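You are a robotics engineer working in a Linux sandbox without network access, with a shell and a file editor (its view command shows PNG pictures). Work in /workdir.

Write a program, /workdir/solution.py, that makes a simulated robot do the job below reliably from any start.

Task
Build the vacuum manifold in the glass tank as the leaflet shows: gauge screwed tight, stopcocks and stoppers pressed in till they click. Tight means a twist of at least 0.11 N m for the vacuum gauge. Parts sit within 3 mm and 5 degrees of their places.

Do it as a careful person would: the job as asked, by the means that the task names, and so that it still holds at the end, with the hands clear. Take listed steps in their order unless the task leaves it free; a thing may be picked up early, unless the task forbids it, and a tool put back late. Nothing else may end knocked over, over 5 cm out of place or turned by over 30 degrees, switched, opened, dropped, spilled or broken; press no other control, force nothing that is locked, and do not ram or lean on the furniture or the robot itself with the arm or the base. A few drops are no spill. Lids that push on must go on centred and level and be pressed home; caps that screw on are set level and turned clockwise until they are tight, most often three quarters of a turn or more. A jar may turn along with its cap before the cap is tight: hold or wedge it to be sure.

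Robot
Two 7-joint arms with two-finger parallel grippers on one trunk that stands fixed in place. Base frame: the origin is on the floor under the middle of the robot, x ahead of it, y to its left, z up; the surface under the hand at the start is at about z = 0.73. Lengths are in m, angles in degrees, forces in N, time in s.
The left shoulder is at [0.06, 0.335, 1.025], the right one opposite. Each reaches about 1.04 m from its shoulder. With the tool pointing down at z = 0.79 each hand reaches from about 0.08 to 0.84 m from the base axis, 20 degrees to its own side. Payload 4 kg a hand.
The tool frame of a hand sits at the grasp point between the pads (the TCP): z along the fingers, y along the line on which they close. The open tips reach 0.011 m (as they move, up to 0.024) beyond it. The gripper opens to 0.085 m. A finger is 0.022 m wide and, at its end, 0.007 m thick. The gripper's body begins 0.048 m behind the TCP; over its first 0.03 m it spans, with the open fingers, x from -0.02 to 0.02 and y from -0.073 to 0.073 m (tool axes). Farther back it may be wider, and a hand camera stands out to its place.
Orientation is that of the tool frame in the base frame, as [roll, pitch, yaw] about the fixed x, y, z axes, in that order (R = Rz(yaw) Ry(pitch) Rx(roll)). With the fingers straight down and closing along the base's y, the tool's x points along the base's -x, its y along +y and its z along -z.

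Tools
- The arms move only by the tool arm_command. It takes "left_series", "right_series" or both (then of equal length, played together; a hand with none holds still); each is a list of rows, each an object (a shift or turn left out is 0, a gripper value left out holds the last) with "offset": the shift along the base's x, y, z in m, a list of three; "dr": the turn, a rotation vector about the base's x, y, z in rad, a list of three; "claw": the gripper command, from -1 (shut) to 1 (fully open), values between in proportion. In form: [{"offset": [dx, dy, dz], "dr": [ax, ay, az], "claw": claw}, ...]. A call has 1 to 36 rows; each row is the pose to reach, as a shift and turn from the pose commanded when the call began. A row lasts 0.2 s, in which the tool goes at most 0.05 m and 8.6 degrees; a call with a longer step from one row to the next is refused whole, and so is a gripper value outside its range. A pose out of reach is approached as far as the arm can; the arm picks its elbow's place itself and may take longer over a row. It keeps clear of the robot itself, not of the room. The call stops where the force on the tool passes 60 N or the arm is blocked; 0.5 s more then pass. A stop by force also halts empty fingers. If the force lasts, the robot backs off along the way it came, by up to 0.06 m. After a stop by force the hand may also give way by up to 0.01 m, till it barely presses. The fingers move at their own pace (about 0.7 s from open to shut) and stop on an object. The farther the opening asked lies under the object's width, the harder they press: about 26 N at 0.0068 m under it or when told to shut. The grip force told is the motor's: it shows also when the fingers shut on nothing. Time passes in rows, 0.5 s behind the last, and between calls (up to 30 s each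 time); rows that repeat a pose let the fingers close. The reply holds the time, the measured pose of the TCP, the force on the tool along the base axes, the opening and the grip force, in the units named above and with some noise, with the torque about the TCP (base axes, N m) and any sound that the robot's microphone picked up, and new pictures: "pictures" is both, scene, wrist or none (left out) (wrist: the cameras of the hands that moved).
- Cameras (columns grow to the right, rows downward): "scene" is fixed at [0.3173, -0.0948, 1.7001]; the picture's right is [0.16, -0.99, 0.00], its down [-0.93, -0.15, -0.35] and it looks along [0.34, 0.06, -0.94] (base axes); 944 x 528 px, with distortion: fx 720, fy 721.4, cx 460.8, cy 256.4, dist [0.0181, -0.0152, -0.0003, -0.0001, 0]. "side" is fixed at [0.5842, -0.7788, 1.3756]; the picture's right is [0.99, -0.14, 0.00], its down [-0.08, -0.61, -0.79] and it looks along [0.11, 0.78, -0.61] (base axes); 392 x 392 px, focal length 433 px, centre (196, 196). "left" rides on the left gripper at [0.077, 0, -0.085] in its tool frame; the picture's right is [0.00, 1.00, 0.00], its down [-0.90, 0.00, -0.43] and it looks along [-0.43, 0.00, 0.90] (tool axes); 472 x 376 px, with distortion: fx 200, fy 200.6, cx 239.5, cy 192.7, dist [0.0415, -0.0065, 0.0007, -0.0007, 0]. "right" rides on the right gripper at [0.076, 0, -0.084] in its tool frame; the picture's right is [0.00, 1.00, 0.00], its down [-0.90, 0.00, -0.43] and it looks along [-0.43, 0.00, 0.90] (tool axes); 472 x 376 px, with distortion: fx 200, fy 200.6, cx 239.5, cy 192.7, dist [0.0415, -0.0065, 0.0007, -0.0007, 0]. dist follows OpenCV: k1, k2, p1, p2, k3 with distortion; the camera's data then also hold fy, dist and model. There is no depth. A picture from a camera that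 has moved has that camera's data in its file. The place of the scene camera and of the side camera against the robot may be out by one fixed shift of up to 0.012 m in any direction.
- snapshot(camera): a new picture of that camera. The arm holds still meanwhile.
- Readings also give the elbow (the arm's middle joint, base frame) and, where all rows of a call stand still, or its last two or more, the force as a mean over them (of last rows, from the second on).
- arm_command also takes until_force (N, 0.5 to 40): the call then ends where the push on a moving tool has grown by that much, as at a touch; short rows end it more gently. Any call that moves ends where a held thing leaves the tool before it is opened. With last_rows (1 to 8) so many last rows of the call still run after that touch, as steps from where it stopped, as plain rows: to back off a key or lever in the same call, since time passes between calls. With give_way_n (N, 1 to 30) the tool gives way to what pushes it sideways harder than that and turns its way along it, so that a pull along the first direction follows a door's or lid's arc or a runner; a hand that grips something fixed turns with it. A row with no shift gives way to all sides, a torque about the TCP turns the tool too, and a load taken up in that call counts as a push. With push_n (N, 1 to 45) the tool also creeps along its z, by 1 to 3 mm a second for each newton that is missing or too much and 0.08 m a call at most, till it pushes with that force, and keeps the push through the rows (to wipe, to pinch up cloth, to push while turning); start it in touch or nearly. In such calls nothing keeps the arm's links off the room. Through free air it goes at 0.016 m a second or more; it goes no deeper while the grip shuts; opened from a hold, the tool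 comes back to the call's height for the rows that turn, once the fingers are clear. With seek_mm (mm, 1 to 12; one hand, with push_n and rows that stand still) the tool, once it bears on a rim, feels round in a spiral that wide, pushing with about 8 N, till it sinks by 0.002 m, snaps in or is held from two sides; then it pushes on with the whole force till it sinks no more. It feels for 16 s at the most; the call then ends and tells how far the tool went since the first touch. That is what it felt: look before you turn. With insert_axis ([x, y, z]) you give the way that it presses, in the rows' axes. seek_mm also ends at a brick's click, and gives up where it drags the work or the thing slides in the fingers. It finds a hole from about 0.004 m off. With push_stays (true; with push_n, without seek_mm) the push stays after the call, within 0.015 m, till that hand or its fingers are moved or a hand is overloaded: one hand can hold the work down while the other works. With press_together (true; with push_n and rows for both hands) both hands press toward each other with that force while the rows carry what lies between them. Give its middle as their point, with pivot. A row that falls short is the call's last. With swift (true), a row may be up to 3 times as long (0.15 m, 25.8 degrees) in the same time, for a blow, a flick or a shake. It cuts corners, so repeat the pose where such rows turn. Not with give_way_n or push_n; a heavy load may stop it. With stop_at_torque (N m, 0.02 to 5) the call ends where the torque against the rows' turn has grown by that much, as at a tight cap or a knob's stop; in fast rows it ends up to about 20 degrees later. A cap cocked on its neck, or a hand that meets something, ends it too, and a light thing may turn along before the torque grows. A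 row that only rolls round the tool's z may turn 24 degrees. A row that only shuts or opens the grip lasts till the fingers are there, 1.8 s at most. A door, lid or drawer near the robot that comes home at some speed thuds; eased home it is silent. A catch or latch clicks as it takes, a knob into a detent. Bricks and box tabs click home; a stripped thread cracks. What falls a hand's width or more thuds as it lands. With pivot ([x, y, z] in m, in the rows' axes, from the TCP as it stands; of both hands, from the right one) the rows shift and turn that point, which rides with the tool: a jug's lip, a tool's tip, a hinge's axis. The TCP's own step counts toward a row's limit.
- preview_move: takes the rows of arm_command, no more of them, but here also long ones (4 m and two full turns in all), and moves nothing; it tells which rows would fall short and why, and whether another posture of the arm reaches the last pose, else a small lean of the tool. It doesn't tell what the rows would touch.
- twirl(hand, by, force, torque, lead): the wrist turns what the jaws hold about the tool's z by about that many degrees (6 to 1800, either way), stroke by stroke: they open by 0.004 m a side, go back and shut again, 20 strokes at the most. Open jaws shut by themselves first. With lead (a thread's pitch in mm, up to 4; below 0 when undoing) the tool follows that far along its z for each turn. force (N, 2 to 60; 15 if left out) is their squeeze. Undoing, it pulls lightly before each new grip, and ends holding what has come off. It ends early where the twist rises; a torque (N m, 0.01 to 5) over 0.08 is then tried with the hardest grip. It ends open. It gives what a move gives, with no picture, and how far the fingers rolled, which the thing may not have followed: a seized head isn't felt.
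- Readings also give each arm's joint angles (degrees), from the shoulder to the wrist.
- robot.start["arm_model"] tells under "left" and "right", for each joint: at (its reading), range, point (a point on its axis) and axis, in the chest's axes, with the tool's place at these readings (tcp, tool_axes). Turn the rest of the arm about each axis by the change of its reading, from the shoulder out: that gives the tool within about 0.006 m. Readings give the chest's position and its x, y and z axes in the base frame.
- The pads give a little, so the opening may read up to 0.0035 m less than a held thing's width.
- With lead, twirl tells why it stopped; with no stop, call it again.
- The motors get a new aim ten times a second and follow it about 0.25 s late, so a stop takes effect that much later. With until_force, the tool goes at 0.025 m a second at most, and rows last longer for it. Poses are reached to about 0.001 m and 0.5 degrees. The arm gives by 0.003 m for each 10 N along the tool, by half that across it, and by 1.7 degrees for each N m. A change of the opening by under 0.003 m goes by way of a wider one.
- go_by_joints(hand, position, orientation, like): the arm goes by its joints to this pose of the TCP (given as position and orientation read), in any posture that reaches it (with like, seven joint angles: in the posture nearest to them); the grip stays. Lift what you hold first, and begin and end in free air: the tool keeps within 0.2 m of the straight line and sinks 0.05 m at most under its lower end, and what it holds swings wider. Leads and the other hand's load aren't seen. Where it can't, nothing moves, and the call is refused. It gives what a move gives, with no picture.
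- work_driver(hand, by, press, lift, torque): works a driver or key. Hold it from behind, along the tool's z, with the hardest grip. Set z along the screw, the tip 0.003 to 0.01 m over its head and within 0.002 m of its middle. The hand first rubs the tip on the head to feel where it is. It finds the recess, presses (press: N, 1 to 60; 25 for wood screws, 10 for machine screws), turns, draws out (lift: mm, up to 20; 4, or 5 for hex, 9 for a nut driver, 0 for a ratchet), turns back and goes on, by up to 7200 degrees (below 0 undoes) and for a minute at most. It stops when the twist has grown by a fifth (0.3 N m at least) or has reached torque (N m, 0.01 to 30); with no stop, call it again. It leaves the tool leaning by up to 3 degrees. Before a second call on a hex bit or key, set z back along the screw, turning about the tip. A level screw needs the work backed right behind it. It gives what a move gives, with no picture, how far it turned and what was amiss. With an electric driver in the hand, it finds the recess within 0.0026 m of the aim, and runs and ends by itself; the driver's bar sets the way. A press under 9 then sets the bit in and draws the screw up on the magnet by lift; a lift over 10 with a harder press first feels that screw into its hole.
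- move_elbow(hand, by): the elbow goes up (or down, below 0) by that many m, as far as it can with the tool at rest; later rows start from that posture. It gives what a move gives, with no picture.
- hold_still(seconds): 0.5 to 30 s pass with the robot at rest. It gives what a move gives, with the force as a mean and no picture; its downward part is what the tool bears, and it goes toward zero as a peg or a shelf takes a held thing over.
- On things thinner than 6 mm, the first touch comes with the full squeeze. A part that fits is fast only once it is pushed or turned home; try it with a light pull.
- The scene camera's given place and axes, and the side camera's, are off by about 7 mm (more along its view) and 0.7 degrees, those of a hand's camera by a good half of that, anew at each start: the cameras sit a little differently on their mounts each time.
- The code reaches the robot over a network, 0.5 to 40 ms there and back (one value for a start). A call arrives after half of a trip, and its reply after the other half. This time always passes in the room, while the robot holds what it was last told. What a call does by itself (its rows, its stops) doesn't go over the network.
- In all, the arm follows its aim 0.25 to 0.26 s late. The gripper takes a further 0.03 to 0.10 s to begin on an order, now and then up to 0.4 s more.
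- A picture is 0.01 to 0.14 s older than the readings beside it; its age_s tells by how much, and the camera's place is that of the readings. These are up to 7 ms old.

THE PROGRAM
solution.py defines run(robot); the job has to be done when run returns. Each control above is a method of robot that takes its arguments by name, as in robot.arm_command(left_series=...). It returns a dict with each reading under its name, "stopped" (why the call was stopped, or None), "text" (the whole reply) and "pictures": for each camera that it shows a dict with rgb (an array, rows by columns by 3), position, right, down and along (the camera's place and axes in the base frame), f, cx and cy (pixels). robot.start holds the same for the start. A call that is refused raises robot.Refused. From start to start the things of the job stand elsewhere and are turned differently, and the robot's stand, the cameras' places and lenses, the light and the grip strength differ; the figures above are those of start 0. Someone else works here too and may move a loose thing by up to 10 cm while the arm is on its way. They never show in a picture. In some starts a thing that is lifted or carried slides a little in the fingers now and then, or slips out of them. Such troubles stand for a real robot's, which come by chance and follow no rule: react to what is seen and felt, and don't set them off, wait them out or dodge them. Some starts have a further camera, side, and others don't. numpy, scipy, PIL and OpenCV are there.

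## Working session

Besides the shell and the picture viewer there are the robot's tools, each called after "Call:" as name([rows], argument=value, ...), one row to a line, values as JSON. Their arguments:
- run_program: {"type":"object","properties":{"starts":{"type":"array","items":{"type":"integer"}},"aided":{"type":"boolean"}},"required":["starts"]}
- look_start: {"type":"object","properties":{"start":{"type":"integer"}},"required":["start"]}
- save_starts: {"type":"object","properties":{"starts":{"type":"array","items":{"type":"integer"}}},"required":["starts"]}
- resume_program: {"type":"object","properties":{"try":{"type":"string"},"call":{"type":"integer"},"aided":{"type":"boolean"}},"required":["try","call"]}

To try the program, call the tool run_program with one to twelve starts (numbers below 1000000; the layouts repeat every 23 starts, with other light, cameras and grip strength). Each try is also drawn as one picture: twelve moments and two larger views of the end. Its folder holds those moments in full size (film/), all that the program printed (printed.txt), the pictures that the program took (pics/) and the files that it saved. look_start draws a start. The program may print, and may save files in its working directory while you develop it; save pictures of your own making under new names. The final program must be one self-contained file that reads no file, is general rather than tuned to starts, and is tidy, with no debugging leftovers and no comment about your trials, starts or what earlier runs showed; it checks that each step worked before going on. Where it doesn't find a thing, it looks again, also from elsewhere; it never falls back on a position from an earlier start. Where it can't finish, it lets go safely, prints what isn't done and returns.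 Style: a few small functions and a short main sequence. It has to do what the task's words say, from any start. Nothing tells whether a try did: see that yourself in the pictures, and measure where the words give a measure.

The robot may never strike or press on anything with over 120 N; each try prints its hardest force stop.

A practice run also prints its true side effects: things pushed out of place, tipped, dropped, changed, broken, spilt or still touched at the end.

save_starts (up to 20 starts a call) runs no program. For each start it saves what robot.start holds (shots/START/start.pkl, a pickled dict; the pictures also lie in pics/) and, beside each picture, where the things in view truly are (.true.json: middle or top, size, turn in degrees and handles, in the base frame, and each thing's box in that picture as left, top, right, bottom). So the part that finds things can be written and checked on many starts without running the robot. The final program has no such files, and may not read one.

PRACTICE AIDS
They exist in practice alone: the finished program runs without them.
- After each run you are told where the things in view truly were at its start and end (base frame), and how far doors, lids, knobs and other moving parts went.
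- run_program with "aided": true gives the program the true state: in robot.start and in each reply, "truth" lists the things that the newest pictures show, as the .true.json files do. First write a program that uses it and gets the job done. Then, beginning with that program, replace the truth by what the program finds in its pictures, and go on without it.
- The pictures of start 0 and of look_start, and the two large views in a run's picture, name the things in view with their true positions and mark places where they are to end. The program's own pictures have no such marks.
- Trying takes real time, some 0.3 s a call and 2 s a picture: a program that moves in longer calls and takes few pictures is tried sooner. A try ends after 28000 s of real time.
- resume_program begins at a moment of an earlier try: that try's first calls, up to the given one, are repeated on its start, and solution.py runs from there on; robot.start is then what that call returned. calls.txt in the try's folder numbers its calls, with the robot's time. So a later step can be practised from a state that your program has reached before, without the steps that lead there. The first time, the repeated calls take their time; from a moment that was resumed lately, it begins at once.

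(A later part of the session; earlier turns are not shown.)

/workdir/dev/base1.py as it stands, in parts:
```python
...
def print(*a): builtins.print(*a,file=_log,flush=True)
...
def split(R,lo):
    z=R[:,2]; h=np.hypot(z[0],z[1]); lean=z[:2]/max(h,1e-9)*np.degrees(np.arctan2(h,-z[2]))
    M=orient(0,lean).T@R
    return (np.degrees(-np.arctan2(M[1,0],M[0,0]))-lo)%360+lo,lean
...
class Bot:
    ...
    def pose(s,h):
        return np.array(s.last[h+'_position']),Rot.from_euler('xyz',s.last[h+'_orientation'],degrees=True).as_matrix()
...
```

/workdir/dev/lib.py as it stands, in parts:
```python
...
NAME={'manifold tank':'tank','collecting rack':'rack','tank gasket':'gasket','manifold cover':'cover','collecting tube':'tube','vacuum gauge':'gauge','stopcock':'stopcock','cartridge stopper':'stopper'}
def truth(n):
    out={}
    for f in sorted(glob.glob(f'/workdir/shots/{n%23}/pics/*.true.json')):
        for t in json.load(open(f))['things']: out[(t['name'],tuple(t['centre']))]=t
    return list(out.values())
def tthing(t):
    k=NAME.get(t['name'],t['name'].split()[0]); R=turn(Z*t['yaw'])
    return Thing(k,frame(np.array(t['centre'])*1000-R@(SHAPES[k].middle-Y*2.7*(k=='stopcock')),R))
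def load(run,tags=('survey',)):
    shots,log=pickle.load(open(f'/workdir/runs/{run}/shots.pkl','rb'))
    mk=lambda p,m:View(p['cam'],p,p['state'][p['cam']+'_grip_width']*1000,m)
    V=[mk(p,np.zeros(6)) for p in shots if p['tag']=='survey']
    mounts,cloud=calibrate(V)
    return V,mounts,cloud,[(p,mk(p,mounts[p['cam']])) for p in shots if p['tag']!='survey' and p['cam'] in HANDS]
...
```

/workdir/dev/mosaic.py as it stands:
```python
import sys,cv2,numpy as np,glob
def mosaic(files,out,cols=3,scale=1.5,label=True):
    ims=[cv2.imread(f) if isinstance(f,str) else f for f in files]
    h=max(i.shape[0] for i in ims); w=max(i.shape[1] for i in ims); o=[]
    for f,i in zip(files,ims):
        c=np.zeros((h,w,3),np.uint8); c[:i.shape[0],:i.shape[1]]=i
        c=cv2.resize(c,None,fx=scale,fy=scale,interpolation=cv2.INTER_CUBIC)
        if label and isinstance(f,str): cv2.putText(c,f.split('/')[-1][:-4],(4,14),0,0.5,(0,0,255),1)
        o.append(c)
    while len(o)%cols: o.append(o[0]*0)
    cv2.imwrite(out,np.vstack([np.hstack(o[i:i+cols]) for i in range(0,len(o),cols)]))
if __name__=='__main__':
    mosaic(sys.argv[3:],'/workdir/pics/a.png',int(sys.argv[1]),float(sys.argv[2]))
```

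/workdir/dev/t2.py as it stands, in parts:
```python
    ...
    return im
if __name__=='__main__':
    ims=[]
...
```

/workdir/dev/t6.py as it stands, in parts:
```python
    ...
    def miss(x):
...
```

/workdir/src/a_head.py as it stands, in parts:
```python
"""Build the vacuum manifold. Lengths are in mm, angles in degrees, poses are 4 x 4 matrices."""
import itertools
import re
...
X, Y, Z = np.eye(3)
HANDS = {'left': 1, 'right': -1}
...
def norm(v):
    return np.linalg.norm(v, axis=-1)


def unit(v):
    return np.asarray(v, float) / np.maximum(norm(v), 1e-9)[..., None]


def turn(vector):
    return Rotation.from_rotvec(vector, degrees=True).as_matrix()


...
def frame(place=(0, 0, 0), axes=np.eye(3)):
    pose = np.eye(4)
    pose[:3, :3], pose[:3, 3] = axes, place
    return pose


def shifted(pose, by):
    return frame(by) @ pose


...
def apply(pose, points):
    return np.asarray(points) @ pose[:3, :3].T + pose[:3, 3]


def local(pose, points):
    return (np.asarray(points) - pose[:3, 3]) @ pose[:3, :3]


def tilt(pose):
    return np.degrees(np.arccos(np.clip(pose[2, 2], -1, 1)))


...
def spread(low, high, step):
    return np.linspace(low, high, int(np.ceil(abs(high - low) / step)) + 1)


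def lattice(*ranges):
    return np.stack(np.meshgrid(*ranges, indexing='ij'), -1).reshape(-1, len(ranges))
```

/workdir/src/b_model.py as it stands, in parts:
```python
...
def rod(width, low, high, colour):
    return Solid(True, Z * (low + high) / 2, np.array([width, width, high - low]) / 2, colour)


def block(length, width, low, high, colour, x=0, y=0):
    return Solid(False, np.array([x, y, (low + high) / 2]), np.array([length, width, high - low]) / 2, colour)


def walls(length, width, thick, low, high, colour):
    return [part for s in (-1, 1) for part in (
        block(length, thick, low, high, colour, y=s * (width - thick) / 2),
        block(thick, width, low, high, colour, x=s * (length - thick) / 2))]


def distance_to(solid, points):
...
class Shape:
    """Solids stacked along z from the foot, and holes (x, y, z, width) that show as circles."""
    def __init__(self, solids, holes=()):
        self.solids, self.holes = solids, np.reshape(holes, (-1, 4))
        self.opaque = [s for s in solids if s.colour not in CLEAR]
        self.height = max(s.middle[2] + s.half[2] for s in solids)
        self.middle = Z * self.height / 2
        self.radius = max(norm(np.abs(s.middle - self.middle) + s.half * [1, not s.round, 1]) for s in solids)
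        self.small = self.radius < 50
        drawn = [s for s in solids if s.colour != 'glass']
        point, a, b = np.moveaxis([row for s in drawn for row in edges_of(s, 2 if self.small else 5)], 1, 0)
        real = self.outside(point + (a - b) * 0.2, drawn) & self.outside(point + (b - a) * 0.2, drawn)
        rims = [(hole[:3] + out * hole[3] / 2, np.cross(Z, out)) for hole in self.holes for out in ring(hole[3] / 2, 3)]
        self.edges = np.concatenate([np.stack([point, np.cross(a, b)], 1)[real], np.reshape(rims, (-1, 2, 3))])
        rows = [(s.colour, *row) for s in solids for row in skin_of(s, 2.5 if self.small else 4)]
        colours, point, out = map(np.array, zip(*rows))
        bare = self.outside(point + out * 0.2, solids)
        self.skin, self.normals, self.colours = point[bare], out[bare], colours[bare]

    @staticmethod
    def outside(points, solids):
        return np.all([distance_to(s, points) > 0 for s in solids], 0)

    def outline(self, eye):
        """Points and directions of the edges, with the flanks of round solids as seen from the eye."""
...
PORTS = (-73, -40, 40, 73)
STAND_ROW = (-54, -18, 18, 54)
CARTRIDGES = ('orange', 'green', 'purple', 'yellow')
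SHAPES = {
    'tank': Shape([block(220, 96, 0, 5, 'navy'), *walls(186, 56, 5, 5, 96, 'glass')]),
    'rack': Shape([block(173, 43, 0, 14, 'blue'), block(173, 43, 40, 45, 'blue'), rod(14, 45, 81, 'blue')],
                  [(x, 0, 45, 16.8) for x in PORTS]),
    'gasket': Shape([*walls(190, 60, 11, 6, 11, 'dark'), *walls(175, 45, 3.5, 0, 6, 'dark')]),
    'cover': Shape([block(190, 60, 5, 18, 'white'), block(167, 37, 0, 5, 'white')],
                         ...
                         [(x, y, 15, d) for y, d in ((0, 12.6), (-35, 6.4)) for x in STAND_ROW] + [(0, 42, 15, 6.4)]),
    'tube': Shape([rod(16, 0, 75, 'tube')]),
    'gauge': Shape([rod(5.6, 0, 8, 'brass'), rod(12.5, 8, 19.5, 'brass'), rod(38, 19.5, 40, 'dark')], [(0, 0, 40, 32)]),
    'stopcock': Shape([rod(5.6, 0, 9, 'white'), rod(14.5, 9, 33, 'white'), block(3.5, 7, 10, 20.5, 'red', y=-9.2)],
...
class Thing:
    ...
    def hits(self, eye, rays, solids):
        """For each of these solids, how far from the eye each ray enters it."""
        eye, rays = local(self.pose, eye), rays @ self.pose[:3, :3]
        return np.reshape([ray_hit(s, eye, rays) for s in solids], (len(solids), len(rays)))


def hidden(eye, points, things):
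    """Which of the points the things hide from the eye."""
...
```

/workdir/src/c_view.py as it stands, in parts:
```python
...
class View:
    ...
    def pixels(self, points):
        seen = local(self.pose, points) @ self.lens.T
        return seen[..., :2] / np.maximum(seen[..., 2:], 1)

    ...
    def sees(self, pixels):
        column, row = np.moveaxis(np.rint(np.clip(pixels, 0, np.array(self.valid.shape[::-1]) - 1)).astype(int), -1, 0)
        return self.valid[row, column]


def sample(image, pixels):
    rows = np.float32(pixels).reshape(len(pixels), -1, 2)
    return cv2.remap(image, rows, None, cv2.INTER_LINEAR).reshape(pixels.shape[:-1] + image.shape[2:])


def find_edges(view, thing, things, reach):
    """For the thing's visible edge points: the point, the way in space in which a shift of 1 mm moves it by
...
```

View /workdir/pics/a.png

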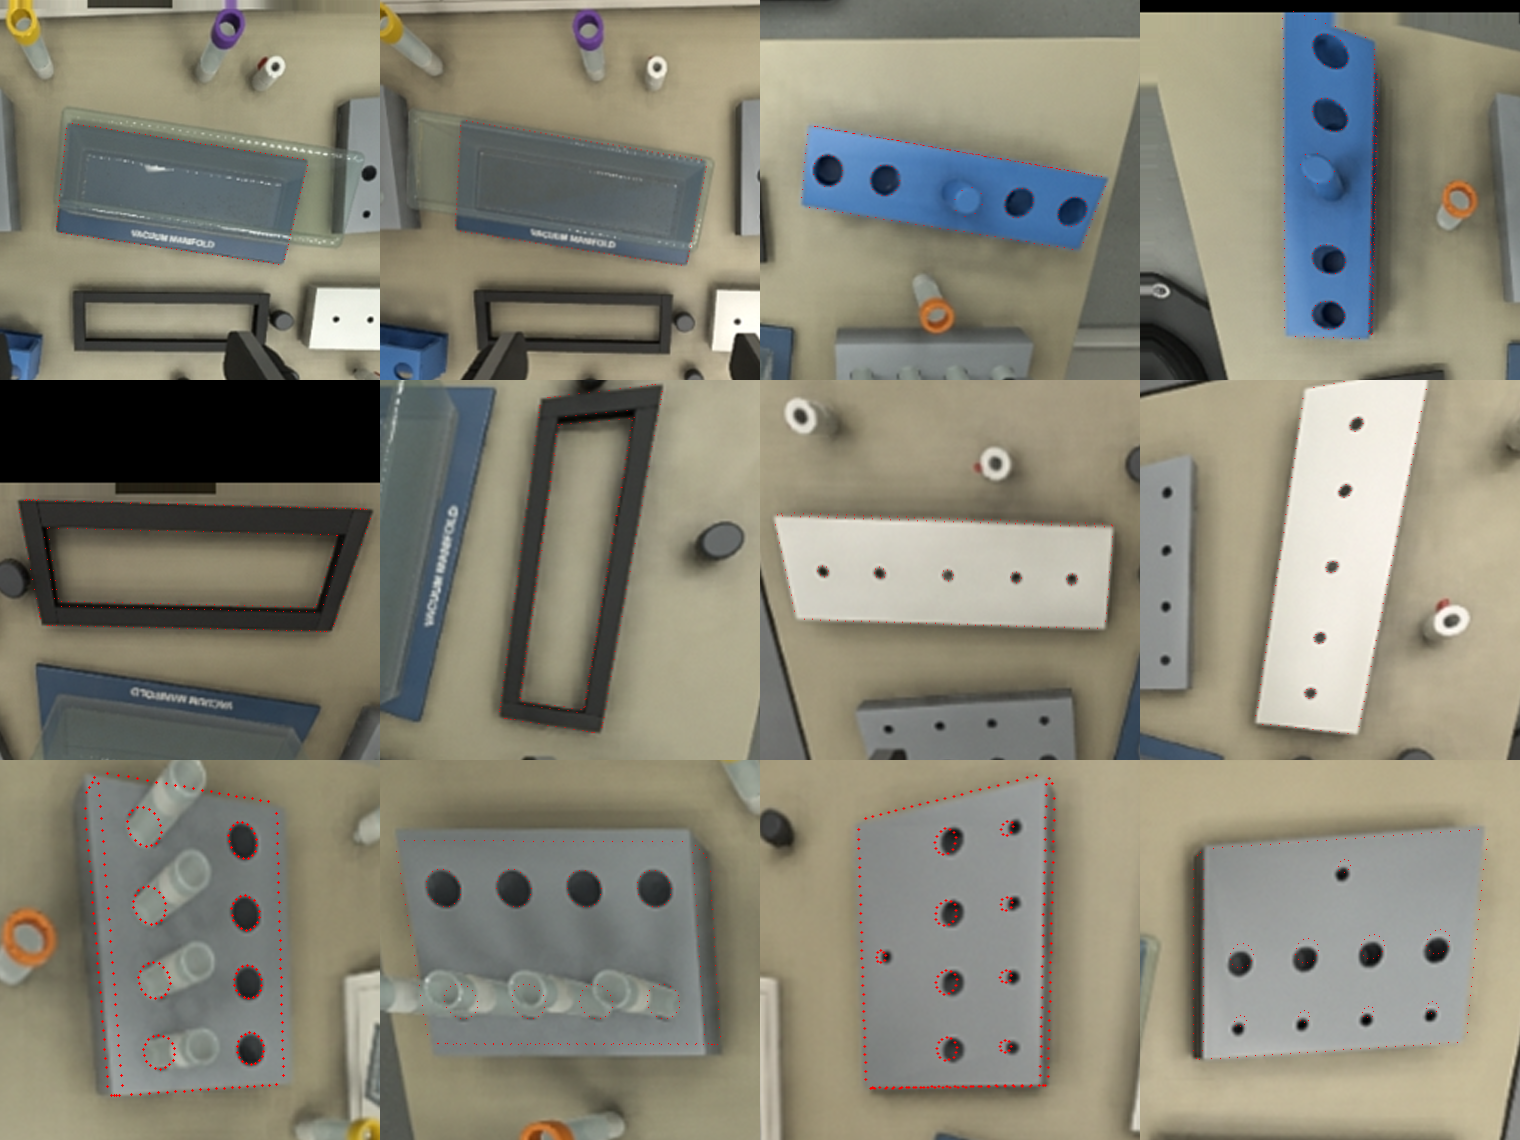

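```bash
cd /workdir/dev; cat > t9.py <<'E'
from lib import *
for run in sorted(glob.glob('../runs/006_*'))+['../runs/007_start6']:
    n=int(run.split('start')[1]); V,m,cloud,_=load(os.path.basename(run)); s=''
    for hs in (('left','right'),('left',),('right',)):
        T=[tthing(t) for t in truth(n) if t['tilt']==0]; D=[]
        for t in T:
            if t.kind=='tube': continue
            p=t.pose.copy(); q=fit([t],[v for v in V if v.hand in hs],T,(10,10,3,.1,.1,10))
            if q>0.6: D.append(t.pose[:3,3]-p[:3,3])
        s+=f' {np.median(D,0)}'
    print(n,s,m['left'][:3],m['right'][:3])
E
OFF=-0.5 python3 t9.py; echo; OFF=0 python3 t9.py
```

```text
0  [ 0.17 -0.99  0.18] [ 0.09 -1.06 -0.09] [ 0.2  -0.9   0.21] [1.97 2.84 2.13] [ -2.37   1.15 -10.31]
14  [-0.53 -0.83  0.35] [-0.48 -0.89  0.15] [-0.62 -0.72  0.64] [-2.34  2.86  2.76] [ 1.6   2.01 -0.11]
18  [0.62 1.   0.13] [0.61 1.57 0.69] [ 1.01  0.96 -0.17] [ 4.61  3.37 -1.39] [-0.14 -4.26 -3.94]
19  [-0.55  0.97 -0.26] [-0.57  1.05 -0.09] [-0.5   0.9  -0.01] [-1.52 -0.01  2.65] [ 0.02 -2.15 -0.66]
22  [-0.54 -0.81  0.26] [-0.36 -0.91  0.11] [-0.32 -0.86  0.01] [2.87 2.29 3.48] [ 3.09 -3.48 -1.23]
3  [ 0.62 -0.47  0.41] [ 0.63 -0.58  0.57] [ 0.71 -0.44  0.04] [-1.8  -0.57  2.75] [-3.47 -1.61 -1.35]
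4  [-0.1   0.89  1.97] [-0.06  0.27  2.65] [0.08 0.8  0.85] [-0.  0.  0.] [ 2.8   1.03 -0.98]
5  [-0.87 -0.36  0.92] [-0.26 -1.2   0.25] [-0.71  0.04  0.  ] [ 0. -0.  0.] [ -0.35   0.94 -12.14]
7  [-0.74  0.1   0.03] [-0.83  0.32  0.14] [-0.58  0.04  0.05] [-2.63  5.95  9.09] [ 4.91  2.5  -2.51]
6  [ 0.29 -0.39  0.06] [ 0.24 -0.39 -0.39] [ 0.35 -0.36  0.38] [2.85 5.34 0.44] [-1.06 -3.41  0.57]

0  [ 0.19 -0.85  0.26] [ 0.19 -0.9  -0.05] [ 0.06 -0.81  0.57] [2.82 3.37 2.09] [ -1.52   1.6  -10.37]
14  [-0.48 -0.74  0.35] [-0.53 -0.84  0.23] [-0.49 -0.81  0.57] [-1.64  3.38  2.75] [2.6  2.39 0.1 ]
18  [0.6  1.27 0.38] [0.53 1.63 1.06] [0.96 0.8  0.46] [ 5.42  3.95 -1.51] [ 0.68 -3.45 -4.01]
19  [-0.56  0.94  0.07] [-0.52  1.03  0.  ] [-0.76  0.81  0.11] [-0.63  0.62  2.49] [ 0.81 -1.07 -0.7 ]
22  [-0.57 -0.83  0.4 ] [-0.55 -0.91  0.29] [-0.35 -0.83  0.24] [3.28 2.93 3.17] [ 3.74 -3.16 -1.51]
3  [ 0.51 -0.43  0.75] [ 0.74 -0.55  0.76] [ 0.6  -0.3   0.24] [-1.19  0.03  2.44] [-2.69 -0.94 -1.51]
4  [-0.21  0.78  2.66] [-0.01 -0.07  2.34] [-0.13  0.88  1.27] [ 0. -0. -0.] [ 3.66  1.9  -1.05]
5  [-0.89 -0.33  1.02] [-0.23 -1.05 -0.18] [-0.58 -0.06  0.36] [ 0. -0.  0.] [  0.38   1.51 -12.16]
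7  [-0.83 -0.01  0.66] [-0.87  0.18  0.69] [-0.65 -0.05  0.41] [-1.75  6.86  8.59] [ 6.06  3.25 -2.91]
6  [ 0.29 -0.28  0.45] [ 0.25 -0.47 -0.26] [ 0.38 -0.34  0.59] [3.57 5.91 0.3 ] [-0.34 -2.73  0.5 ]
```

```bash
cd /workdir/dev; cat > t10.py <<'E'
from lib import *
V,m,cloud,_=load('006_start0')
T=[tthing(t) for t in truth(0) if t['tilt']==0]
T+=[Thing('tube stand',frame([669,200,730],turn(Z*-90.5))),Thing('parts stand',frame([668,-243,730],turn(Z*-86)))]
for t in T: fit([t],V,T,(10,10,.1,.1,.1,10))
def score(t):
    s=n=0
    for v in V:
        r=find_edges(v,t,T,1.5); s+=np.sum(np.minimum(r[:,7]/25,1)*np.exp(-(r[:,6]/0.6)**2)); n+=len(r)
    return s/n
def refine(kind,make,p):
    t=[t for t in T if t.kind==kind][0]; p=np.array(p,float)
    for step in (4,2,1,.5,.25):
        for i in range(len(p)):
            c=[]
            for d in (-1,0,1):
                q=p.copy(); q[i]+=d*step*(0.25 if q[i]<20 else 1); t.shape=make(*q); c.append((score(t),tuple(q)))
            p=np.array(max(c)[1])
        t.shape=make(*p); fit([t],V,T,(10,10,.1,.1,.1,10))
    print(kind,p,round(max(c)[0],2))
refine('tube stand',lambda L,W,H,y0,y1,d:Shape([block(L,W,0,H,'grey')],[(x,y,H,d) for y in (-y0,y1) for x in STAND_ROW]),[150,110,27,28,28,17])
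refine('parts stand',lambda L,W,H,y0,y1,y2,d0,d1,d2:Shape([block(L,W,0,H,'grey')],[(x,y,H,d) for y,d in ((y0-30,d0),(-y1,d1)) for x in STAND_ROW]+[(0,y2,H,d2)]),[150,110,16,26,38,40,12.6,6.4,6.4])
refine('cover',lambda L,W,H,a,b,d:Shape([block(L,W,5,H,'white')],[(x,0,H,d) for x in (0,-a,a,-b,b)]),[190,60,18,40,73,6.4])
refine('rack',lambda L,W,H,a,b,d,k:Shape([block(L,W,0,H,'blue'),rod(k,H,81,'blue')],[(x,0,H,d) for x in (-a,a,-b,b)]),[173,43,45,40,73,16.8,14])
refine('gasket',lambda L,W,th,H:Shape([*walls(L,W,th,6,H,'dark'),*walls(L-2*th+7,W-2*th+7,3.5,0,6,'dark')]),[190,60,11,11])
refine('tank',lambda L,W,H:Shape([block(L,W,0,H,'navy')]),[220,96,5])
SHAPES['tank']=Shape([block(220,96,0,4,'navy'),*walls(186,56,5,4,96,'tube')])
refine('tank',lambda L,W,th:Shape(walls(L,W,th,5,96,'tube')),[186,56,5])
st=[t for t in T if t.kind=='tube stand'][0]
for t in T:
    if t.kind=='tube': print(local(st.pose,t.pose[:3,3]))
E
python3 t10.py; cd ..; python3 dev/mosaic.py 3 1.1 runs/008_start6/pics/*left.png >/dev/null; ls runs/008_start6/pics/*{left,right}.png | tr '\n' ' '
```

```text
tube stand [148.5  111.75  27.25  29.    28.    17.12] 0.57
parts stand [148.75 110.75  15.19  25.75  39.25  38.    12.6    6.15   5.9 ] 0.68
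cover [189.75  60.    17.81  40.    73.     5.84] 0.72
rack [172.75  42.75  45.75  40.    73.    16.55  13.56] 0.7
gasket [190.    60.    10.56  10.88] 0.73
tank [220.5   96.5    3.81] 0.67
tank [188.5   55.5    3.12] 0.28
[-53.49 -28.14   3.46]
[-17.73 -27.92   3.31]
[ 18.26 -27.97   3.15]
[ 54.17 -27.92   3.  ]
runs/008_start6/pics/000_left.png runs/008_start6/pics/000_right.png runs/008_start6/pics/020_left.png runs/008_start6/pics/027_left.png runs/008_start6/pics/049_left.png runs/008_start6/pics/055_left.png runs/008_start6/pics/077_left.png runs/008_start6/pics/083_left.png runs/008_start6/pics/105_left.png runs/008_start6/pics/111_left.png runs/008_start6/pics/132_left.png runs/008_start6/pics/138_left.png runs/008_start6/pics/152_left.png runs/008_start6/pics/156_left.png runs/008_start6/pics/162_left.png runs/008_start6/pics/177_right.png runs/008_start6/pics/182_right.png runs/008_start6/pics/188_right.png 
```

```bash
cd /workdir; python3 dev/mosaic.py 3 1.1 runs/008_start6/pics/{020_left,049_left,156_left,182_right}.png $(ls runs/012_start6/pics/*_{left,right}.png | grep -v 000_ | sort | sed -n '1p;3p')
```

```text
(no output)
```

View /workdir/pics/a.png

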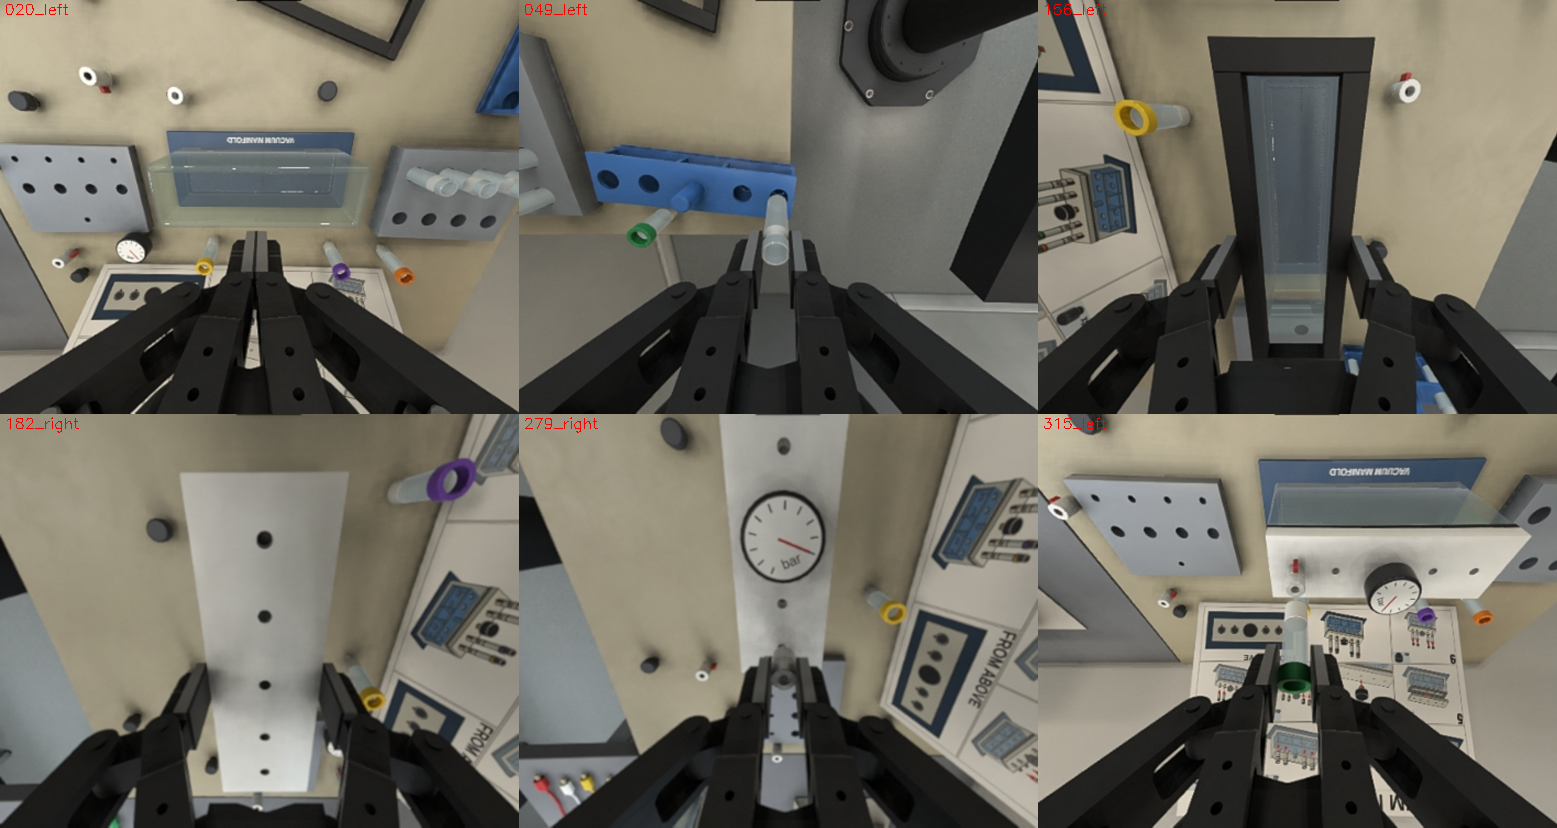

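```bash
cd /workdir/dev; python3 - <<'E'
s=open('../src/b_model.py').read()
a=s.index("    'tank': Shape"); b=s.index("    'tube': Shape")
s=s[:a]+"""    'tank': Shape([block(220, 96, 0, 4, 'navy'), *walls(187, 56, 5, 4, 96, 'glass')]),
    'rack': Shape([block(173, 43, 0, 46, 'blue'), rod(14, 46, 81, 'blue')], [(x, 0, 46, 16.7) for x in PORTS]),
    'gasket': Shape([*walls(190, 60, 10.5, 6, 11, 'dark'), *walls(175, 45, 3, 0, 6, 'dark')]),
    'cover': Shape([block(190, 60, 5, 18, 'white'), block(167, 37, 0, 5, 'white')],
                   [(x, 0, 18, 6) for x in (0, *PORTS)]),
    'tube stand': Shape([block(148.5, 112, 0, 27, 'grey')], [(x, y, 27, 17) for y in (-28, 28) for x in STAND_ROW]),
    'parts stand': Shape([block(148.5, 111, 0, 15, 'grey')],
                         [(x, y, 15, d) for y, d in ((-4.2, 12.6), (-39.2, 6)) for x in STAND_ROW] + [(0, 38, 15, 6)]),
"""+s[b:]
open('../src/b_model.py','w').write(s)
E
cat > t11.py <<'E'
from lib import *
from collections import defaultdict
C=defaultdict(list)
def feat(c): 
    c=np.log(np.asarray(c,float)+4); return np.stack([c.mean(-1),c[...,0]-c[...,2],c[...,1]-(c[...,0]+c[...,2])/2],-1)
for run in sorted(glob.glob('../runs/006_*'))+['../runs/007_start6']:
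    n=int(run.split('start')[1]); V,m,cloud,_=load(os.path.basename(run))
    if n in(4,5): V=[v for v in V if v.hand=='right']
    T=[tthing(t) for t in truth(n) if t['tilt']==0]
    for t in T: fit([t],V,T,(10,10,1,.1,.1,10))
    G=lattice(np.arange(480,760,10),np.arange(-150,250,10),[730]); s=''
    for h in HANDS:
        W=[]
        for v in V:
            if v.hand!=h: continue
            u=v.pixels(G); ok=v.sees(u)&~hidden(v.eye,G,T); W.append(np.median(sample(v.smooth,u[ok]),0))
        if not W: continue
        ref=np.median(W,0); s+=f' {ref.round()} {(np.array(W).mean(1)/ref.mean()).round(2)}'
        for v in V:
            if v.hand!=h: continue
            u=v.pixels(G); ok=v.sees(u)&~hidden(v.eye,G,T); C['table'].append(feat(sample(v.smooth,u[ok]))-feat(ref))
            for t in T:
                P=apply(t.pose,t.shape.skin); N=t.shape.normals@t.pose[:3,:3].T; u=v.pixels(P)
                ok=v.sees(u)&(np.sum(N*unit(v.eye-P),1)>0.4)&~hidden(v.eye,P,T)
                for c in set(t.shape.colours):
                    for top in (0,1):
                        k=ok&(t.shape.colours==c)&((N[:,2]>0.5)==top)
                        if k.sum()>3: C[t.kind+' '+c+' '+'st'[top]].append(np.median(feat(sample(v.smooth,u[k]))-feat(ref),0)[None])
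    print(n,s)
for k in sorted(C):
    if k.split()[0] in CARTRIDGES[1:] and k.split()[1] in('tube','frit'): continue
    a=np.vstack(C[k]); print('%-20s'%k,len(a),*np.percentile(a,[5,50,95],axis=0).T)
E
python3 t11.py
```

```text
0  [137. 139. 120.] [1.03 1.09 0.92 0.93 1.   1.  ] [124. 122. 100.] [0.99 0.95 1.   1.01 1.07 1.01]
14  [154. 153. 134.] [1.01 0.98 0.98 1.05 1.02 0.98] [152. 149. 122.] [1.03 1.01 1.08 0.92 0.95 0.99]
18  [126. 125. 108.] [1.07 0.97 0.96 1.01 1.02 0.99] [121. 111.  89.] [1.03 1.07 0.99 0.89 0.96 1.01]
19  [116. 119. 105.] [1.17 0.86 1.02 0.98 1.01 0.99] [119. 118. 100.] [1.1  1.01 0.92 1.   1.   1.  ]
22  [196. 175. 146.] [1.   0.92 1.   1.01 1.01 0.92] [147. 141. 119.] [1.06 0.98 1.02 0.97 0.9  1.04]
3  [146. 146. 130.] [1.03 0.99 1.01 1.03 0.97 0.97] [128. 127. 107.] [1.   1.   1.05 0.98 0.91 1.04]
4  [161. 155. 124.] [0.98 0.93 1.03 0.94 1.06 1.04]
5  [161. 141. 111.] [1.05 0.98 1.1  0.97 0.98 1.02]
7  [129. 115.  99.] [1.17 0.97 1.02 0.97 1.06 0.89] [139. 126. 107.] [1.   0.99 1.07 0.96 0.99 1.08]
6  [132. 132. 114.] [1.17 1.01 0.99 0.92 1.08 0.93] [124. 120. 102.] [1.04 0.96 1.   0.92 1.01 1.01]
cover white s        39 [-0.61 -0.39 -0.2 ] [-0.03  0.02  0.07] [-0.03 -0.01  0.01]
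cover white t        80 [0.3  0.54 0.68] [-0.25 -0.14 -0.09] [-0.08 -0.05 -0.02]
gasket dark s        57 [-2.06 -1.6  -1.12] [-0.14 -0.02  0.08] [-0.05 -0.02  0.  ]
gasket dark t        102 [-0.98 -0.83 -0.72] [-0.13 -0.09 -0.03] [-0.05 -0.04 -0.02]
gauge brass s        19 [-1.32 -0.97 -0.52] [-0.16  0.4   0.89] [-0.05  0.05  0.21]
gauge dark s         39 [-1.36 -1.17 -0.94] [-0.12 -0.04  0.03] [-0.04 -0.03 -0.01]
gauge dark t         49 [-0.01  0.42  0.52] [-0.19 -0.13 -0.08] [-0.06 -0.05 -0.03]
green green s        23 [-0.83 -0.66 -0.5 ] [-0.43 -0.38 -0.32] [0.47 0.57 0.62]
green green t        25 [-0.68 -0.55 -0.17] [-0.41 -0.29 -0.13] [0.28 0.47 0.58]
orange frit s        43 [-0.21  0.02  0.24] [-0.12 -0.07 -0.02] [-0.04 -0.03 -0.01]
orange orange s      30 [-0.57 -0.42 -0.25] [0.89 1.2  1.36] [-0.    0.08  0.12]
orange orange t      36 [-0.47 -0.26 -0.15] [0.62 0.89 1.17] [-0.03  0.01  0.05]
orange tube s        48 [-0.22  0.04  0.16] [-0.18 -0.12 -0.02] [-0.04 -0.02 -0.01]
purple purple s      48 [-0.63 -0.48 -0.34] [-0.49 -0.43 -0.37] [-0.62 -0.54 -0.45]
purple purple t      52 [-0.52 -0.38 -0.19] [-0.47 -0.38 -0.28] [-0.57 -0.47 -0.32]
rack blue s          47 [-0.97 -0.57 -0.32] [-1.19 -0.99 -0.18] [-0.07 -0.04 -0.01]
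rack blue t          62 [-0.42 -0.25 -0.11] [-1.09 -1.01 -0.8 ] [-0.05 -0.03 -0.01]
stopcock red s       50 [-0.76 -0.46 -0.11] [0.04 0.3  0.56] [-0.27 -0.14 -0.04]
stopcock red t       66 [-0.55 -0.34  0.03] [0.08 0.3  0.54] [-0.31 -0.17 -0.09]
stopcock white s     87 [-0.33 -0.08  0.14] [-0.13 -0.04  0.04] [-0.05 -0.02  0.  ]
stopcock white t     112 [0.22 0.33 0.49] [-0.18 -0.11 -0.05] [-0.05 -0.04 -0.02]
stopper dark s       40 [-1.24 -1.   -0.3 ] [-0.14  0.02  0.07] [-0.03 -0.01  0.  ]
stopper dark t       56 [-0.73 -0.38 -0.22] [-0.19 -0.15 -0.13] [-0.07 -0.05 -0.01]
table                63249 [-0.45 -0.    0.24] [-0.21  0.03  0.1 ] [-0.05 -0.    0.03]
tank glass s         108 [-0.31 -0.18 -0.05] [-0.26 -0.17 -0.04] [-0.02  0.    0.03]
tank glass t         108 [-0.21 -0.1   0.05] [-0.26 -0.14 -0.04] [-0.02 -0.    0.02]
tank navy s          27 [-0.71 -0.49 -0.34] [-0.27 -0.2  -0.06] [-0.05 -0.03 -0.02]
tank navy t          108 [-0.38 -0.28 -0.19] [-0.32 -0.27 -0.22] [-0.05 -0.02 -0.  ]
tube tube s          253 [-0.11  0.02  0.15] [-0.23 -0.17 -0.13] [-0.05 -0.02 -0.01]
tube tube t          196 [-0.12 -0.01  0.16] [-0.21 -0.15 -0.11] [-0.04 -0.02 -0.  ]
yellow yellow s      48 [-0.43 -0.27 -0.11] [0.86 1.05 1.25] [0.29 0.37 0.45]
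yellow yellow t      57 [-0.22 -0.1   0.03] [0.61 0.87 1.04] [0.19 0.28 0.34]
```

```bash
cd /workdir; python3 - <<'E'
import json,glob
seen=set()
for n in range(23):
    for f in glob.glob(f'shots/{n}/pics/*.true.json'):
        for t in json.load(open(f))['things']:
            k=(n,t['name'],tuple(t['centre']))
            if k not in seen and (t['tilt'] or (t['foot_top_z'][0]!=0.73 and 'tube' not in t['name'])): print(n,t['name'],t['centre'],t['yaw'],t['tilt'],t['foot_top_z'])
            seen.add(k)
E
cat > src/d_find.py <<'E'

# ---------------------------------------------------------------- finding things

HUES = {'orange': (5, 7, 0.7), 'yellow': (19, 8, 0.6), 'green': (112, 30, 0.3), 'purple': (-119, 25, 0.3),
        'red': (-24, 14, 0.35), 'blue': (180, 20, 0.55)}
CLASSES = ('dark', 'white', 'grey', 'navy', *HUES, 'table', 'other')
CELL = 3


def ramp(value, low, high):
    return np.clip((value - low) / (high - low), 0, 1)


def tones(rgb):
    """Lightness, yellowness and greenness, on a log scale."""
    red, green, blue = np.moveaxis(np.log(rgb + 4), -1, 0)
    return np.stack([(red + green + blue) / 3, red - blue, green - (red + blue) / 2], -1)


def table_tone(samples, guess):
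    for _ in range(3):
        alike = (np.abs(samples - guess) < [0.5, 0.07, 0.04]).all(-1)
        guess = np.median(samples[alike], 0) if alike.sum() > 200 else guess
    return guess


def usual_table_tone(views):
    """The table is the yellowest of the large surfaces in front of the robot."""
    ground = lattice(spread(400, 850, 6), spread(-300, 350, 6), [TABLE])
    samples = np.concatenate([tones(sample(v.smooth, v.pixels(ground)[v.sees(v.pixels(ground))])) for v in views])
    return table_tone(samples, np.median(samples[samples[:, 1] > np.percentile(samples[:, 1], 65)], 0))


def classify(view, usual):
    """For each pixel, how well it suits each of CLASSES."""
    tone = tones(view.smooth)
    light, yellow, green = np.moveaxis(tone - np.float32(table_tone(tone[view.valid][::5], usual)), -1, 0)
    strength, hue = np.hypot(yellow + 0.13, green + 0.04), np.degrees(np.arctan2(green + 0.04, yellow + 0.13))
    plain = ramp(strength, 0.45, 0.3)
    layers = [plain * ramp(np.clip(-1.5 * yellow, 0, 0.3) - light, 0.42, 0.62),
              plain * ramp(light - yellow, 0.25, 0.42),
              plain * ramp(yellow, -0.06, -0.14) * ramp(np.abs(light), 0.5, 0.3),
              ramp(yellow, -0.14, -0.24) * ramp(light, -0.05, -0.2) * ramp(strength, 0.8, 0.6)]
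    for middle, width, least in HUES.values():
        layers.append(ramp(strength, least * 0.6, least) * ramp(np.abs((hue - middle + 180) % 360 - 180), width * 1.5, width * 0.7))
    layers.append(ramp(np.abs(yellow - 0.03), 0.13, 0.08) * ramp(np.abs(green), 0.06, 0.04) * ramp(light, -0.7, -0.5))
    layers.append(np.maximum(1 - plain, ramp(light, 0.3, 0.45)))
    view.classes = np.uint8(np.stack(layers, -1) * 255)


def heights_in_view(view, things):
    """For each pixel, the height at which one of the things meets its ray; infinite on the hand."""
    rows, columns = view.valid.shape
    rays = view.rays(lattice(np.arange(0.5, rows, 2), np.arange(0.5, columns, 2))[:, ::-1])
    far = np.full(len(rays), 1e4)
    for thing in things:
        near = rays @ unit(thing.middle - view.eye) > np.cos(np.arcsin(min(1, thing.shape.radius / norm(thing.middle - view.eye))))
        far[near] = np.minimum(far[near], thing.hits(view.eye, rays[near], thing.shape.opaque).min(0, initial=1e4))
    heights = np.float32(np.where(far < 1e4, view.eye[2] + rays[:, 2] * far, 0)).reshape((rows + 1) // 2, -1)
    return np.where(view.valid, cv2.resize(cv2.dilate(heights, np.ones((2, 2))), (columns, rows), interpolation=0), 1e4)


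class Search:
    """Looks for things in a set of views, within a box (low and high corner), among the things already known."""

    def __init__(self, views, low, high, known):
        self.views, self.low, self.known = views, np.array(low, float), list(known)
        self.size = tuple(np.int_((np.array(high) - low)[:2] / CELL) + 1)
        self.note()

    def note(self):
        self.heights, self.levels = {view: heights_in_view(view, self.known) for view in self.views}, {}

    def votes(self, z):
        """For each cell at this height, the share of the views that show each class there."""
        if z not in self.levels:
            total, count = np.zeros((*self.size, len(CLASSES)), np.float32), np.zeros(self.size, np.float32)
            ground = np.c_[lattice(*map(np.arange, self.size)) * CELL + self.low[:2], np.full(np.prod(self.size), z)]
            for view in self.views:
                pixels = np.float32(view.pixels(ground)).reshape(*self.size, 2)
                seen = cv2.remap(np.uint8(self.heights[view] < z + 1), pixels, None, cv2.INTER_NEAREST)
                total += cv2.remap(view.classes, pixels, None, cv2.INTER_NEAREST) * seen[..., None]
                count += seen
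            self.levels[z] = np.float16(total / 255 / np.maximum(count, min(2.5, len(self.views)))[..., None])
        return self.levels[z]

    def place(self, cell, z):
        return np.array([*(self.low[:2] + np.array(cell) * CELL), z])

    def best_views(self, point, count):
        open_ = [v for v in self.views if v.sees(v.pixels(point)) and not hidden(v.eye, point[None], self.known)[0]]
        return sorted(open_, key=lambda v: norm(v.eye - point))[:count]

    def likeness(self, kind, poses, views):
        """For each pose: the share of the shape's surface that the views show in its colour, and that area."""
        shape, poses = SHAPES[kind], np.array(poses)
        points = np.einsum('mij,kj->mki', poses[:, :3, :3], shape.patches) + poses[:, None, :3, 3]
        normals = np.einsum('mij,kj->mki', poses[:, :3, :3], shape.patch_normals)
        classes = np.array([CLASSES.index({'tube': 'grey'}.get(c, c)) for c in shape.patch_colours])
        weights = np.where(np.isin(shape.patch_colours, ('white', 'grey', 'navy')), normals[..., 2] > 0.3, 1.0)
        weights *= np.where(shape.patch_colours == 'tube', 0.3, np.where(shape.patch_colours == 'red', 3, 1))
        good = area = 0
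        for view in views:
            pixels = np.rint(np.clip(view.pixels(points), 0, np.array(view.valid.shape[::-1]) - 1)).astype(int)
            row, column = pixels[..., 1], pixels[..., 0]
            facing = np.maximum(np.sum(normals * unit(view.eye - points), -1), 0) * weights
            facing *= self.heights[view][row, column] < points[..., 2] + 1
            good, area = good + np.sum(facing * view.classes[row, column, classes], 1) / 255, area + facing.sum(1)
        return good / (area + 1), area

    def judge(self, kind, pose, views, reaches=(4, 3, 2, 1.5)):
        """The thing fitted to the views from this pose on, with a score from 0 to 1."""
        thing = Thing(kind, pose)
        edges = fit([thing], views, self.known, slack_of(thing), reaches)
        thing.score = edges * min(1, self.likeness(kind, [thing.pose], views)[0][0] / 0.7)
        return thing

    def large_candidates(self, kind):
        """Match the outline of the top face, at every turn, with the votes for its colour."""
        solid = SHAPES[kind].solids[0]
        top = solid.middle[2] + solid.half[2]
        votes = np.float32(self.votes(TABLE + top)[..., CLASSES.index(solid.colour)])
        span = np.arange(-44, 45) * CELL
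        best, turns = np.full(self.size, -1.0), np.zeros(self.size)
        for angle in range(0, 180, 3):
            points = lattice(span, span, [top - 1]) @ turn(Z * angle)
            away = np.min([distance_to(s, points) for s in SHAPES[kind].opaque], 0).reshape(len(span), -1)
            inside, around = away < 0, (away > 1) & (away < 12)
            match = cv2.filter2D(votes, -1, np.float32(inside / inside.sum() - around / around.sum()),
                                 borderType=cv2.BORDER_CONSTANT)
            turns[match > best], best = angle, np.maximum(best, match)
        for cell in summits(best, 15, 0.2, 3):
            place = self.place(cell, TABLE)
            views = self.best_views(place + Z * top, 8)
            for flip in (0, 180) if kind == 'parts stand' else (0,):
                if views:
                    yield self.judge(kind, frame(place, turn(Z * (turns[cell] + flip))), views, (8, 5, 3, 2, 1.5))

    def blobs(self, colour, width):
        heights = TABLE + np.arange(7, 140, 7)
        votes = np.float32([self.votes(z)[..., CLASSES.index(colour)] for z in heights])
        blur = np.array([0.5, width / CELL / 3.5, width / CELL / 3.5])
        contrast = ndimage.gaussian_filter(votes, blur) - 0.7 * ndimage.gaussian_filter(votes, blur * [1, 2.5, 2.5])
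        return [self.place(cell[1:], heights[cell[0]]) for cell in summits(contrast, (5, 5, 5), 0.12, 25)]

    def small_candidates(self, kind):
        groups = [[pose @ spin for spin in spins(kind)] for stand in self.known for pose in homes(stand, kind)]
        for colour, mark, width in MARKS[kind]:
            for blob in self.blobs(colour, width):
                floor = support(blob, self.known)
                poses = [shifted(p, [*(blob - apply(p, mark))[:2], floor]) for p in resting_poses(kind)]
                groups.append([p for p in poses if abs(apply(p, mark)[2] - blob[2]) < 14 + width / 4])
        for poses in filter(None, groups):
            views = self.best_views(apply(poses[0], SHAPES[kind].middle * 1.5), 6)
            if not views:
                continue
            share, area = self.likeness(kind, poses, views)
            order = [poses[i] for i in np.argsort((0.4 - share) * area) if share[i] > 0.3]
            tried = [p for p in order if tilt(p) < 1][:1] + [p for p in order if tilt(p) > 1][:4]
            for pose in tried:
                thing = self.judge(kind, pose, views)
                yield thing
                if thing.score > 0.8:
                    break

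    def find(self, wanted):
        """The best of the candidates for the wanted kinds (a list with repeats) that leave room for each other."""
        wanted, found = list(wanted), []
        for small in (False, True):
            kinds = [k for k in dict.fromkeys(wanted) if SHAPES[k].small == small]
            candidates = [t for k in kinds for t in (self.small_candidates if small else self.large_candidates)(k)]
            self.all=getattr(self,'all',[])+candidates
            for thing in sorted(candidates, key=lambda t: -t.score):
                if thing.score > 0.4 and thing.kind in wanted and not any(overlap(thing, t) for t in self.known):
                    wanted.remove(thing.kind)
                    found.append(thing)
                    self.known.append(thing)
            if not small and found:
                self.note()
        return found


def summits(values, size, least, count):
    cells = np.argwhere((values == ndimage.maximum_filter(values, size)) & (values > least))
    return sorted(map(tuple, cells), key=lambda cell: -values[cell])[:count]

E
cat >> src/b_model.py <<'E'

MARKS = {'gauge': [('white', Z * 40, 32), ('dark', Z * 30, 36)],
         'stopcock': [('white', Z * 25, 13), ('red', [0, -10, 15], 7)],
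         'stopper': [('dark', Z * 12, 18)], 'tube': [('grey', Z * 37, 18)],
         **{colour: [(colour, Z * 66, 16)] for colour in CARTRIDGES}}
TABLE = 730


def spins(kind, step=15):
    """The turns about its own axis at which a part looks different."""
    return [frame(axes=turn(Z * a)) for a in range(0, 360 if kind == 'stopcock' else 1, step)]


def set_down(kind, axes):
    return frame(Z * -(SHAPES[kind].skin @ axes[2]).min(), axes)


@functools.cache
def resting_poses(kind):
    """The ways in which a small part can rest on a level surface at z = 0."""
    poses = [set_down(kind, turn(X * lean) @ spin[:3, :3]) for lean in (0, 180) for spin in spins(kind)]
    rolls = (70, 125, 180, 235, 290) if kind == 'stopcock' else (0,)
    for lean, roll, angle in itertools.product((65, 90) if kind == 'gauge' else (90,), rolls, range(0, 360, 15)):
        poses.append(set_down(kind, turn(Z * angle) @ turn(X * lean) @ turn(Z * roll)))
    return poses


def homes(stand, kind):
    """The poses in which this stand's holes take such a part."""
    places = {('tube stand', 'tube'): [(x, y, 3.5) for y in (-28, 28) for x in STAND_ROW],
              ('tube stand', 'cartridge'): [(x, y, 3.5) for y in (-28, 28) for x in STAND_ROW],
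              ('parts stand', 'stopper'): [(x, -4.2, 8) for x in STAND_ROW],
              ('parts stand', 'stopcock'): [(x, -39.2, 6) for x in STAND_ROW],
              ('parts stand', 'gauge'): [(0, 38, 7)]}
    return [stand.pose @ frame(place) for place in places.get((stand.kind, family(kind)), [])]


def family(kind):
    return 'cartridge' if kind in CARTRIDGES else kind


def support(point, things):
    """The height of the surface under a point."""
    falls = [t.hits(point + Z * 5, -Z[None], t.shape.opaque).min(initial=np.inf) for t in things if not t.shape.small]
    return max(TABLE, point[2] + 5 - min(falls, default=np.inf))


def overlap(a, b):
    """Whether a takes up room that b has, leaving aside b's holes."""
    if norm(a.middle - b.middle) > a.shape.radius + b.shape.radius:
        return False
    points = local(b.pose, apply(a.pose, a.shape.skin - a.shape.normals * 2))
    inside = np.min([distance_to(s, points) for s in b.shape.solids], 0) < 0
    for hole in b.shape.holes[:0 if b.shape.small else None]:
        inside &= norm(points[:, :2] - hole[:2]) > hole[3] / 2 + 1
    return inside.mean() > 0.06


def slack_of(thing):
    """How far a fit may shift and turn a thing that rests where it is."""
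    level = tilt(thing.pose) < 3 or tilt(thing.pose) > 177
    return (10, 10, 0.3, 0.1, 0.1, 15) if level else (10, 10, 1, 8, 8, 20)

E
python3 - <<'E'
import re
s=open('/workdir/src/b_model.py').read()
s=s.replace("""        self.skin, self.normals, self.colours = point[bare], out[bare], colours[bare]
""","""        self.skin, self.normals, self.colours = point[bare], out[bare], colours[bare]
        telling = ~np.isin(self.colours, ('glass', 'frit', 'brass'))
        for hole in self.holes:
            telling &= (norm(self.skin[:, :2] - hole[:2]) > hole[3] / 2 + 0.5) | (self.skin[:, 2] < hole[2] - 0.1)
        some = np.random.default_rng(0).permutation(np.flatnonzero(telling))[:300]
        self.patches, self.patch_normals, self.patch_colours = self.skin[some], self.normals[some], self.colours[some]
""").replace("rod(38, 19.5, 40, 'dark')], [(0, 0, 40, 32)])","rod(38, 19.5, 40, 'dark')], [(0, 0, 40, 33)])")
open('/workdir/src/b_model.py','w').write(s)
s=open('/workdir/src/a_head.py').read().replace('import itertools','import functools\nimport itertools'); open('/workdir/src/a_head.py','w').write(s)
E
cat > dev/t12.py <<'E'
from lib import *
ALL=['tank','rack','gasket','cover','tube stand','parts stand','gauge',*CARTRIDGES]+['tube','stopcock','stopper']*4
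def report(n,found,S):
    T=truth(n); out=[]; miss=list(ALL)
    for f in found: miss.remove(f.kind)
    for t in T:
        k=NAME.get(t['name'],t['name'].split()[0]); c=np.array(t['centre'])*1000
        f=min([f for f in found if f.kind==k],key=lambda f:norm(f.middle-c),default=None)
        if f is None or norm(f.middle-c)>5.5 or abs(tilt(f.pose)-t['tilt'])>8: out.append(('BAD',k,c,t['tilt'],f and (f.middle,round(tilt(f.pose)),round(f.score,2))))
    print(n,'missing',miss,*out)
    print('    ',' '.join(f"{f.kind[:3]+f.kind[-2:]}{f.score*100:.0f}"+(f'/{tilt(f.pose):.0f}' if tilt(f.pose)>3 else '') for f in found))
    rest=[t for t in S.all if t not in found and not any(overlap(t,f) for f in found)]
    print('     false:',*[f'{t.kind}{t.score*100:.0f}{t.middle.round()}' for t in sorted(rest,key=lambda t:-t.score)[:3]])
if __name__=='__main__':
  for run in sys.argv[1:]:
    n=int(run.split('start')[1]); V,m,cloud,_=load(os.path.basename(run))
    if n in(4,5) and '006' in run: V=[v for v in V if v.hand=='right']
    t0=time.time()
    for h in HANDS:
        W=[v for v in V if v.hand==h]
        if W:
            u=usual_table_tone(W)
            for v in W: classify(v,u)
    S=Search(V,(200,-600),(1050,650),[]); found=S.find(ALL); print('t',round(time.time()-t0),end=' '); report(n,found,S)
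E
cd dev; python3 t12.py 006_start0 006_start7 006_start19
```

```text
0 vacuum gauge [0.71, -0.398, 0.75] 113.0 180 [0.73, 0.77]
4 vacuum gauge [0.64, -0.141, 0.746] -80.0 65 [0.717, 0.774]
5 yellow cartridge [0.796, 0.362, 0.738] -5.0 92 [0.724, 0.752]
5 stopcock [0.69, -0.177, 0.753] -179.0 0 [0.737, 0.77]
7 vacuum gauge [0.578, 0.002, 0.749] 90.0 90 [0.723, 0.775]
7 cartridge stopper [0.516, -0.088, 0.739] -179.0 90 [0.726, 0.751]
14 stopcock [0.765, -0.214, 0.736] 66.0 90 [0.725, 0.748]
19 purple cartridge [0.741, 0.132, 0.739] -167.0 89 [0.725, 0.752]
19 stopcock [0.71, 0.118, 0.74] -76.0 88 [0.73, 0.751]
t 12 0 missing ['stopcock', 'stopcock', 'stopcock'] ('BAD', 'gauge', array([ 710., -398.,  750.]), 180, (array([ 694.55, -358.13,  747.26]), 58, np.float64(0.47))) ('BAD', 'stopcock', array([739., -89., 746.]), 0, (array([ 466.31, -214.29,  746.46]), 0, np.float64(0.73)))
     gaset91 tannk88 parnd88 racck88 cover82 tubnd70 orage84 stoer82 stoer80 tubbe79 stoer78 stoer78 yelow75 tubbe75 stock73 tubbe72 tubbe70 purle65 green63 gauge47/58
     false: tube42[ 742. -373.  737.] tube40[ 631. -372.  738.] green40[ 429. -421.  740.]
t 11 7 missing ['purple', 'yellow', 'stopcock'] ('BAD', 'tube', array([670., 263., 771.]), 0, (array([668.49, 298.81, 771.65]), 0, np.float64(0.6))) ('BAD', 'purple', array([604., 156., 765.]), 0, None) ('BAD', 'yellow', array([439., 160., 765.]), 0, None) ('BAD', 'stopcock', array([ 583., -210.,  746.]), 0, (array([ 451.98, -207.03,  746.51]), 180, np.float64(0.44)))
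     cover91 racck83 gaset81 tannk79 parnd79 tubnd63 orage83 stoer73 stock72 stoer70 stoer70 green68 tubbe65 tubbe60 tubbe58 tubbe57/91 gauge56/91 stock52 stoer50/90 stock44/180
     false: tube53[669. 263. 772.] tube42[ 742. -322.  737.] tube41[ 739. -322.  737.]
t 13 19 missing ['stopcock', 'stopcock'] ('BAD', 'stopcock', array([731., -18., 746.]), 0, (array([ 578.45, -118.94,  746.49]), 0, np.float64(0.77))) ('BAD', 'stopcock', array([710., 118., 740.]), 88, (array([ 578.45, -118.94,  746.49]), 0, np.float64(0.77)))
     cover97 parnd90 racck88 tannk87 gaset86 tubnd72 stock89 stoer86 stoer82 stoer81 yelow80 tubbe79 stock77 tubbe74 orage71 stoer69 tubbe65 gauge65 green64 tubbe63 purle62/87
     false: tube42[ 678. -321.  738.] tube42[ 677. -321.  738.] tube41[ 678. -321.  738.]
```

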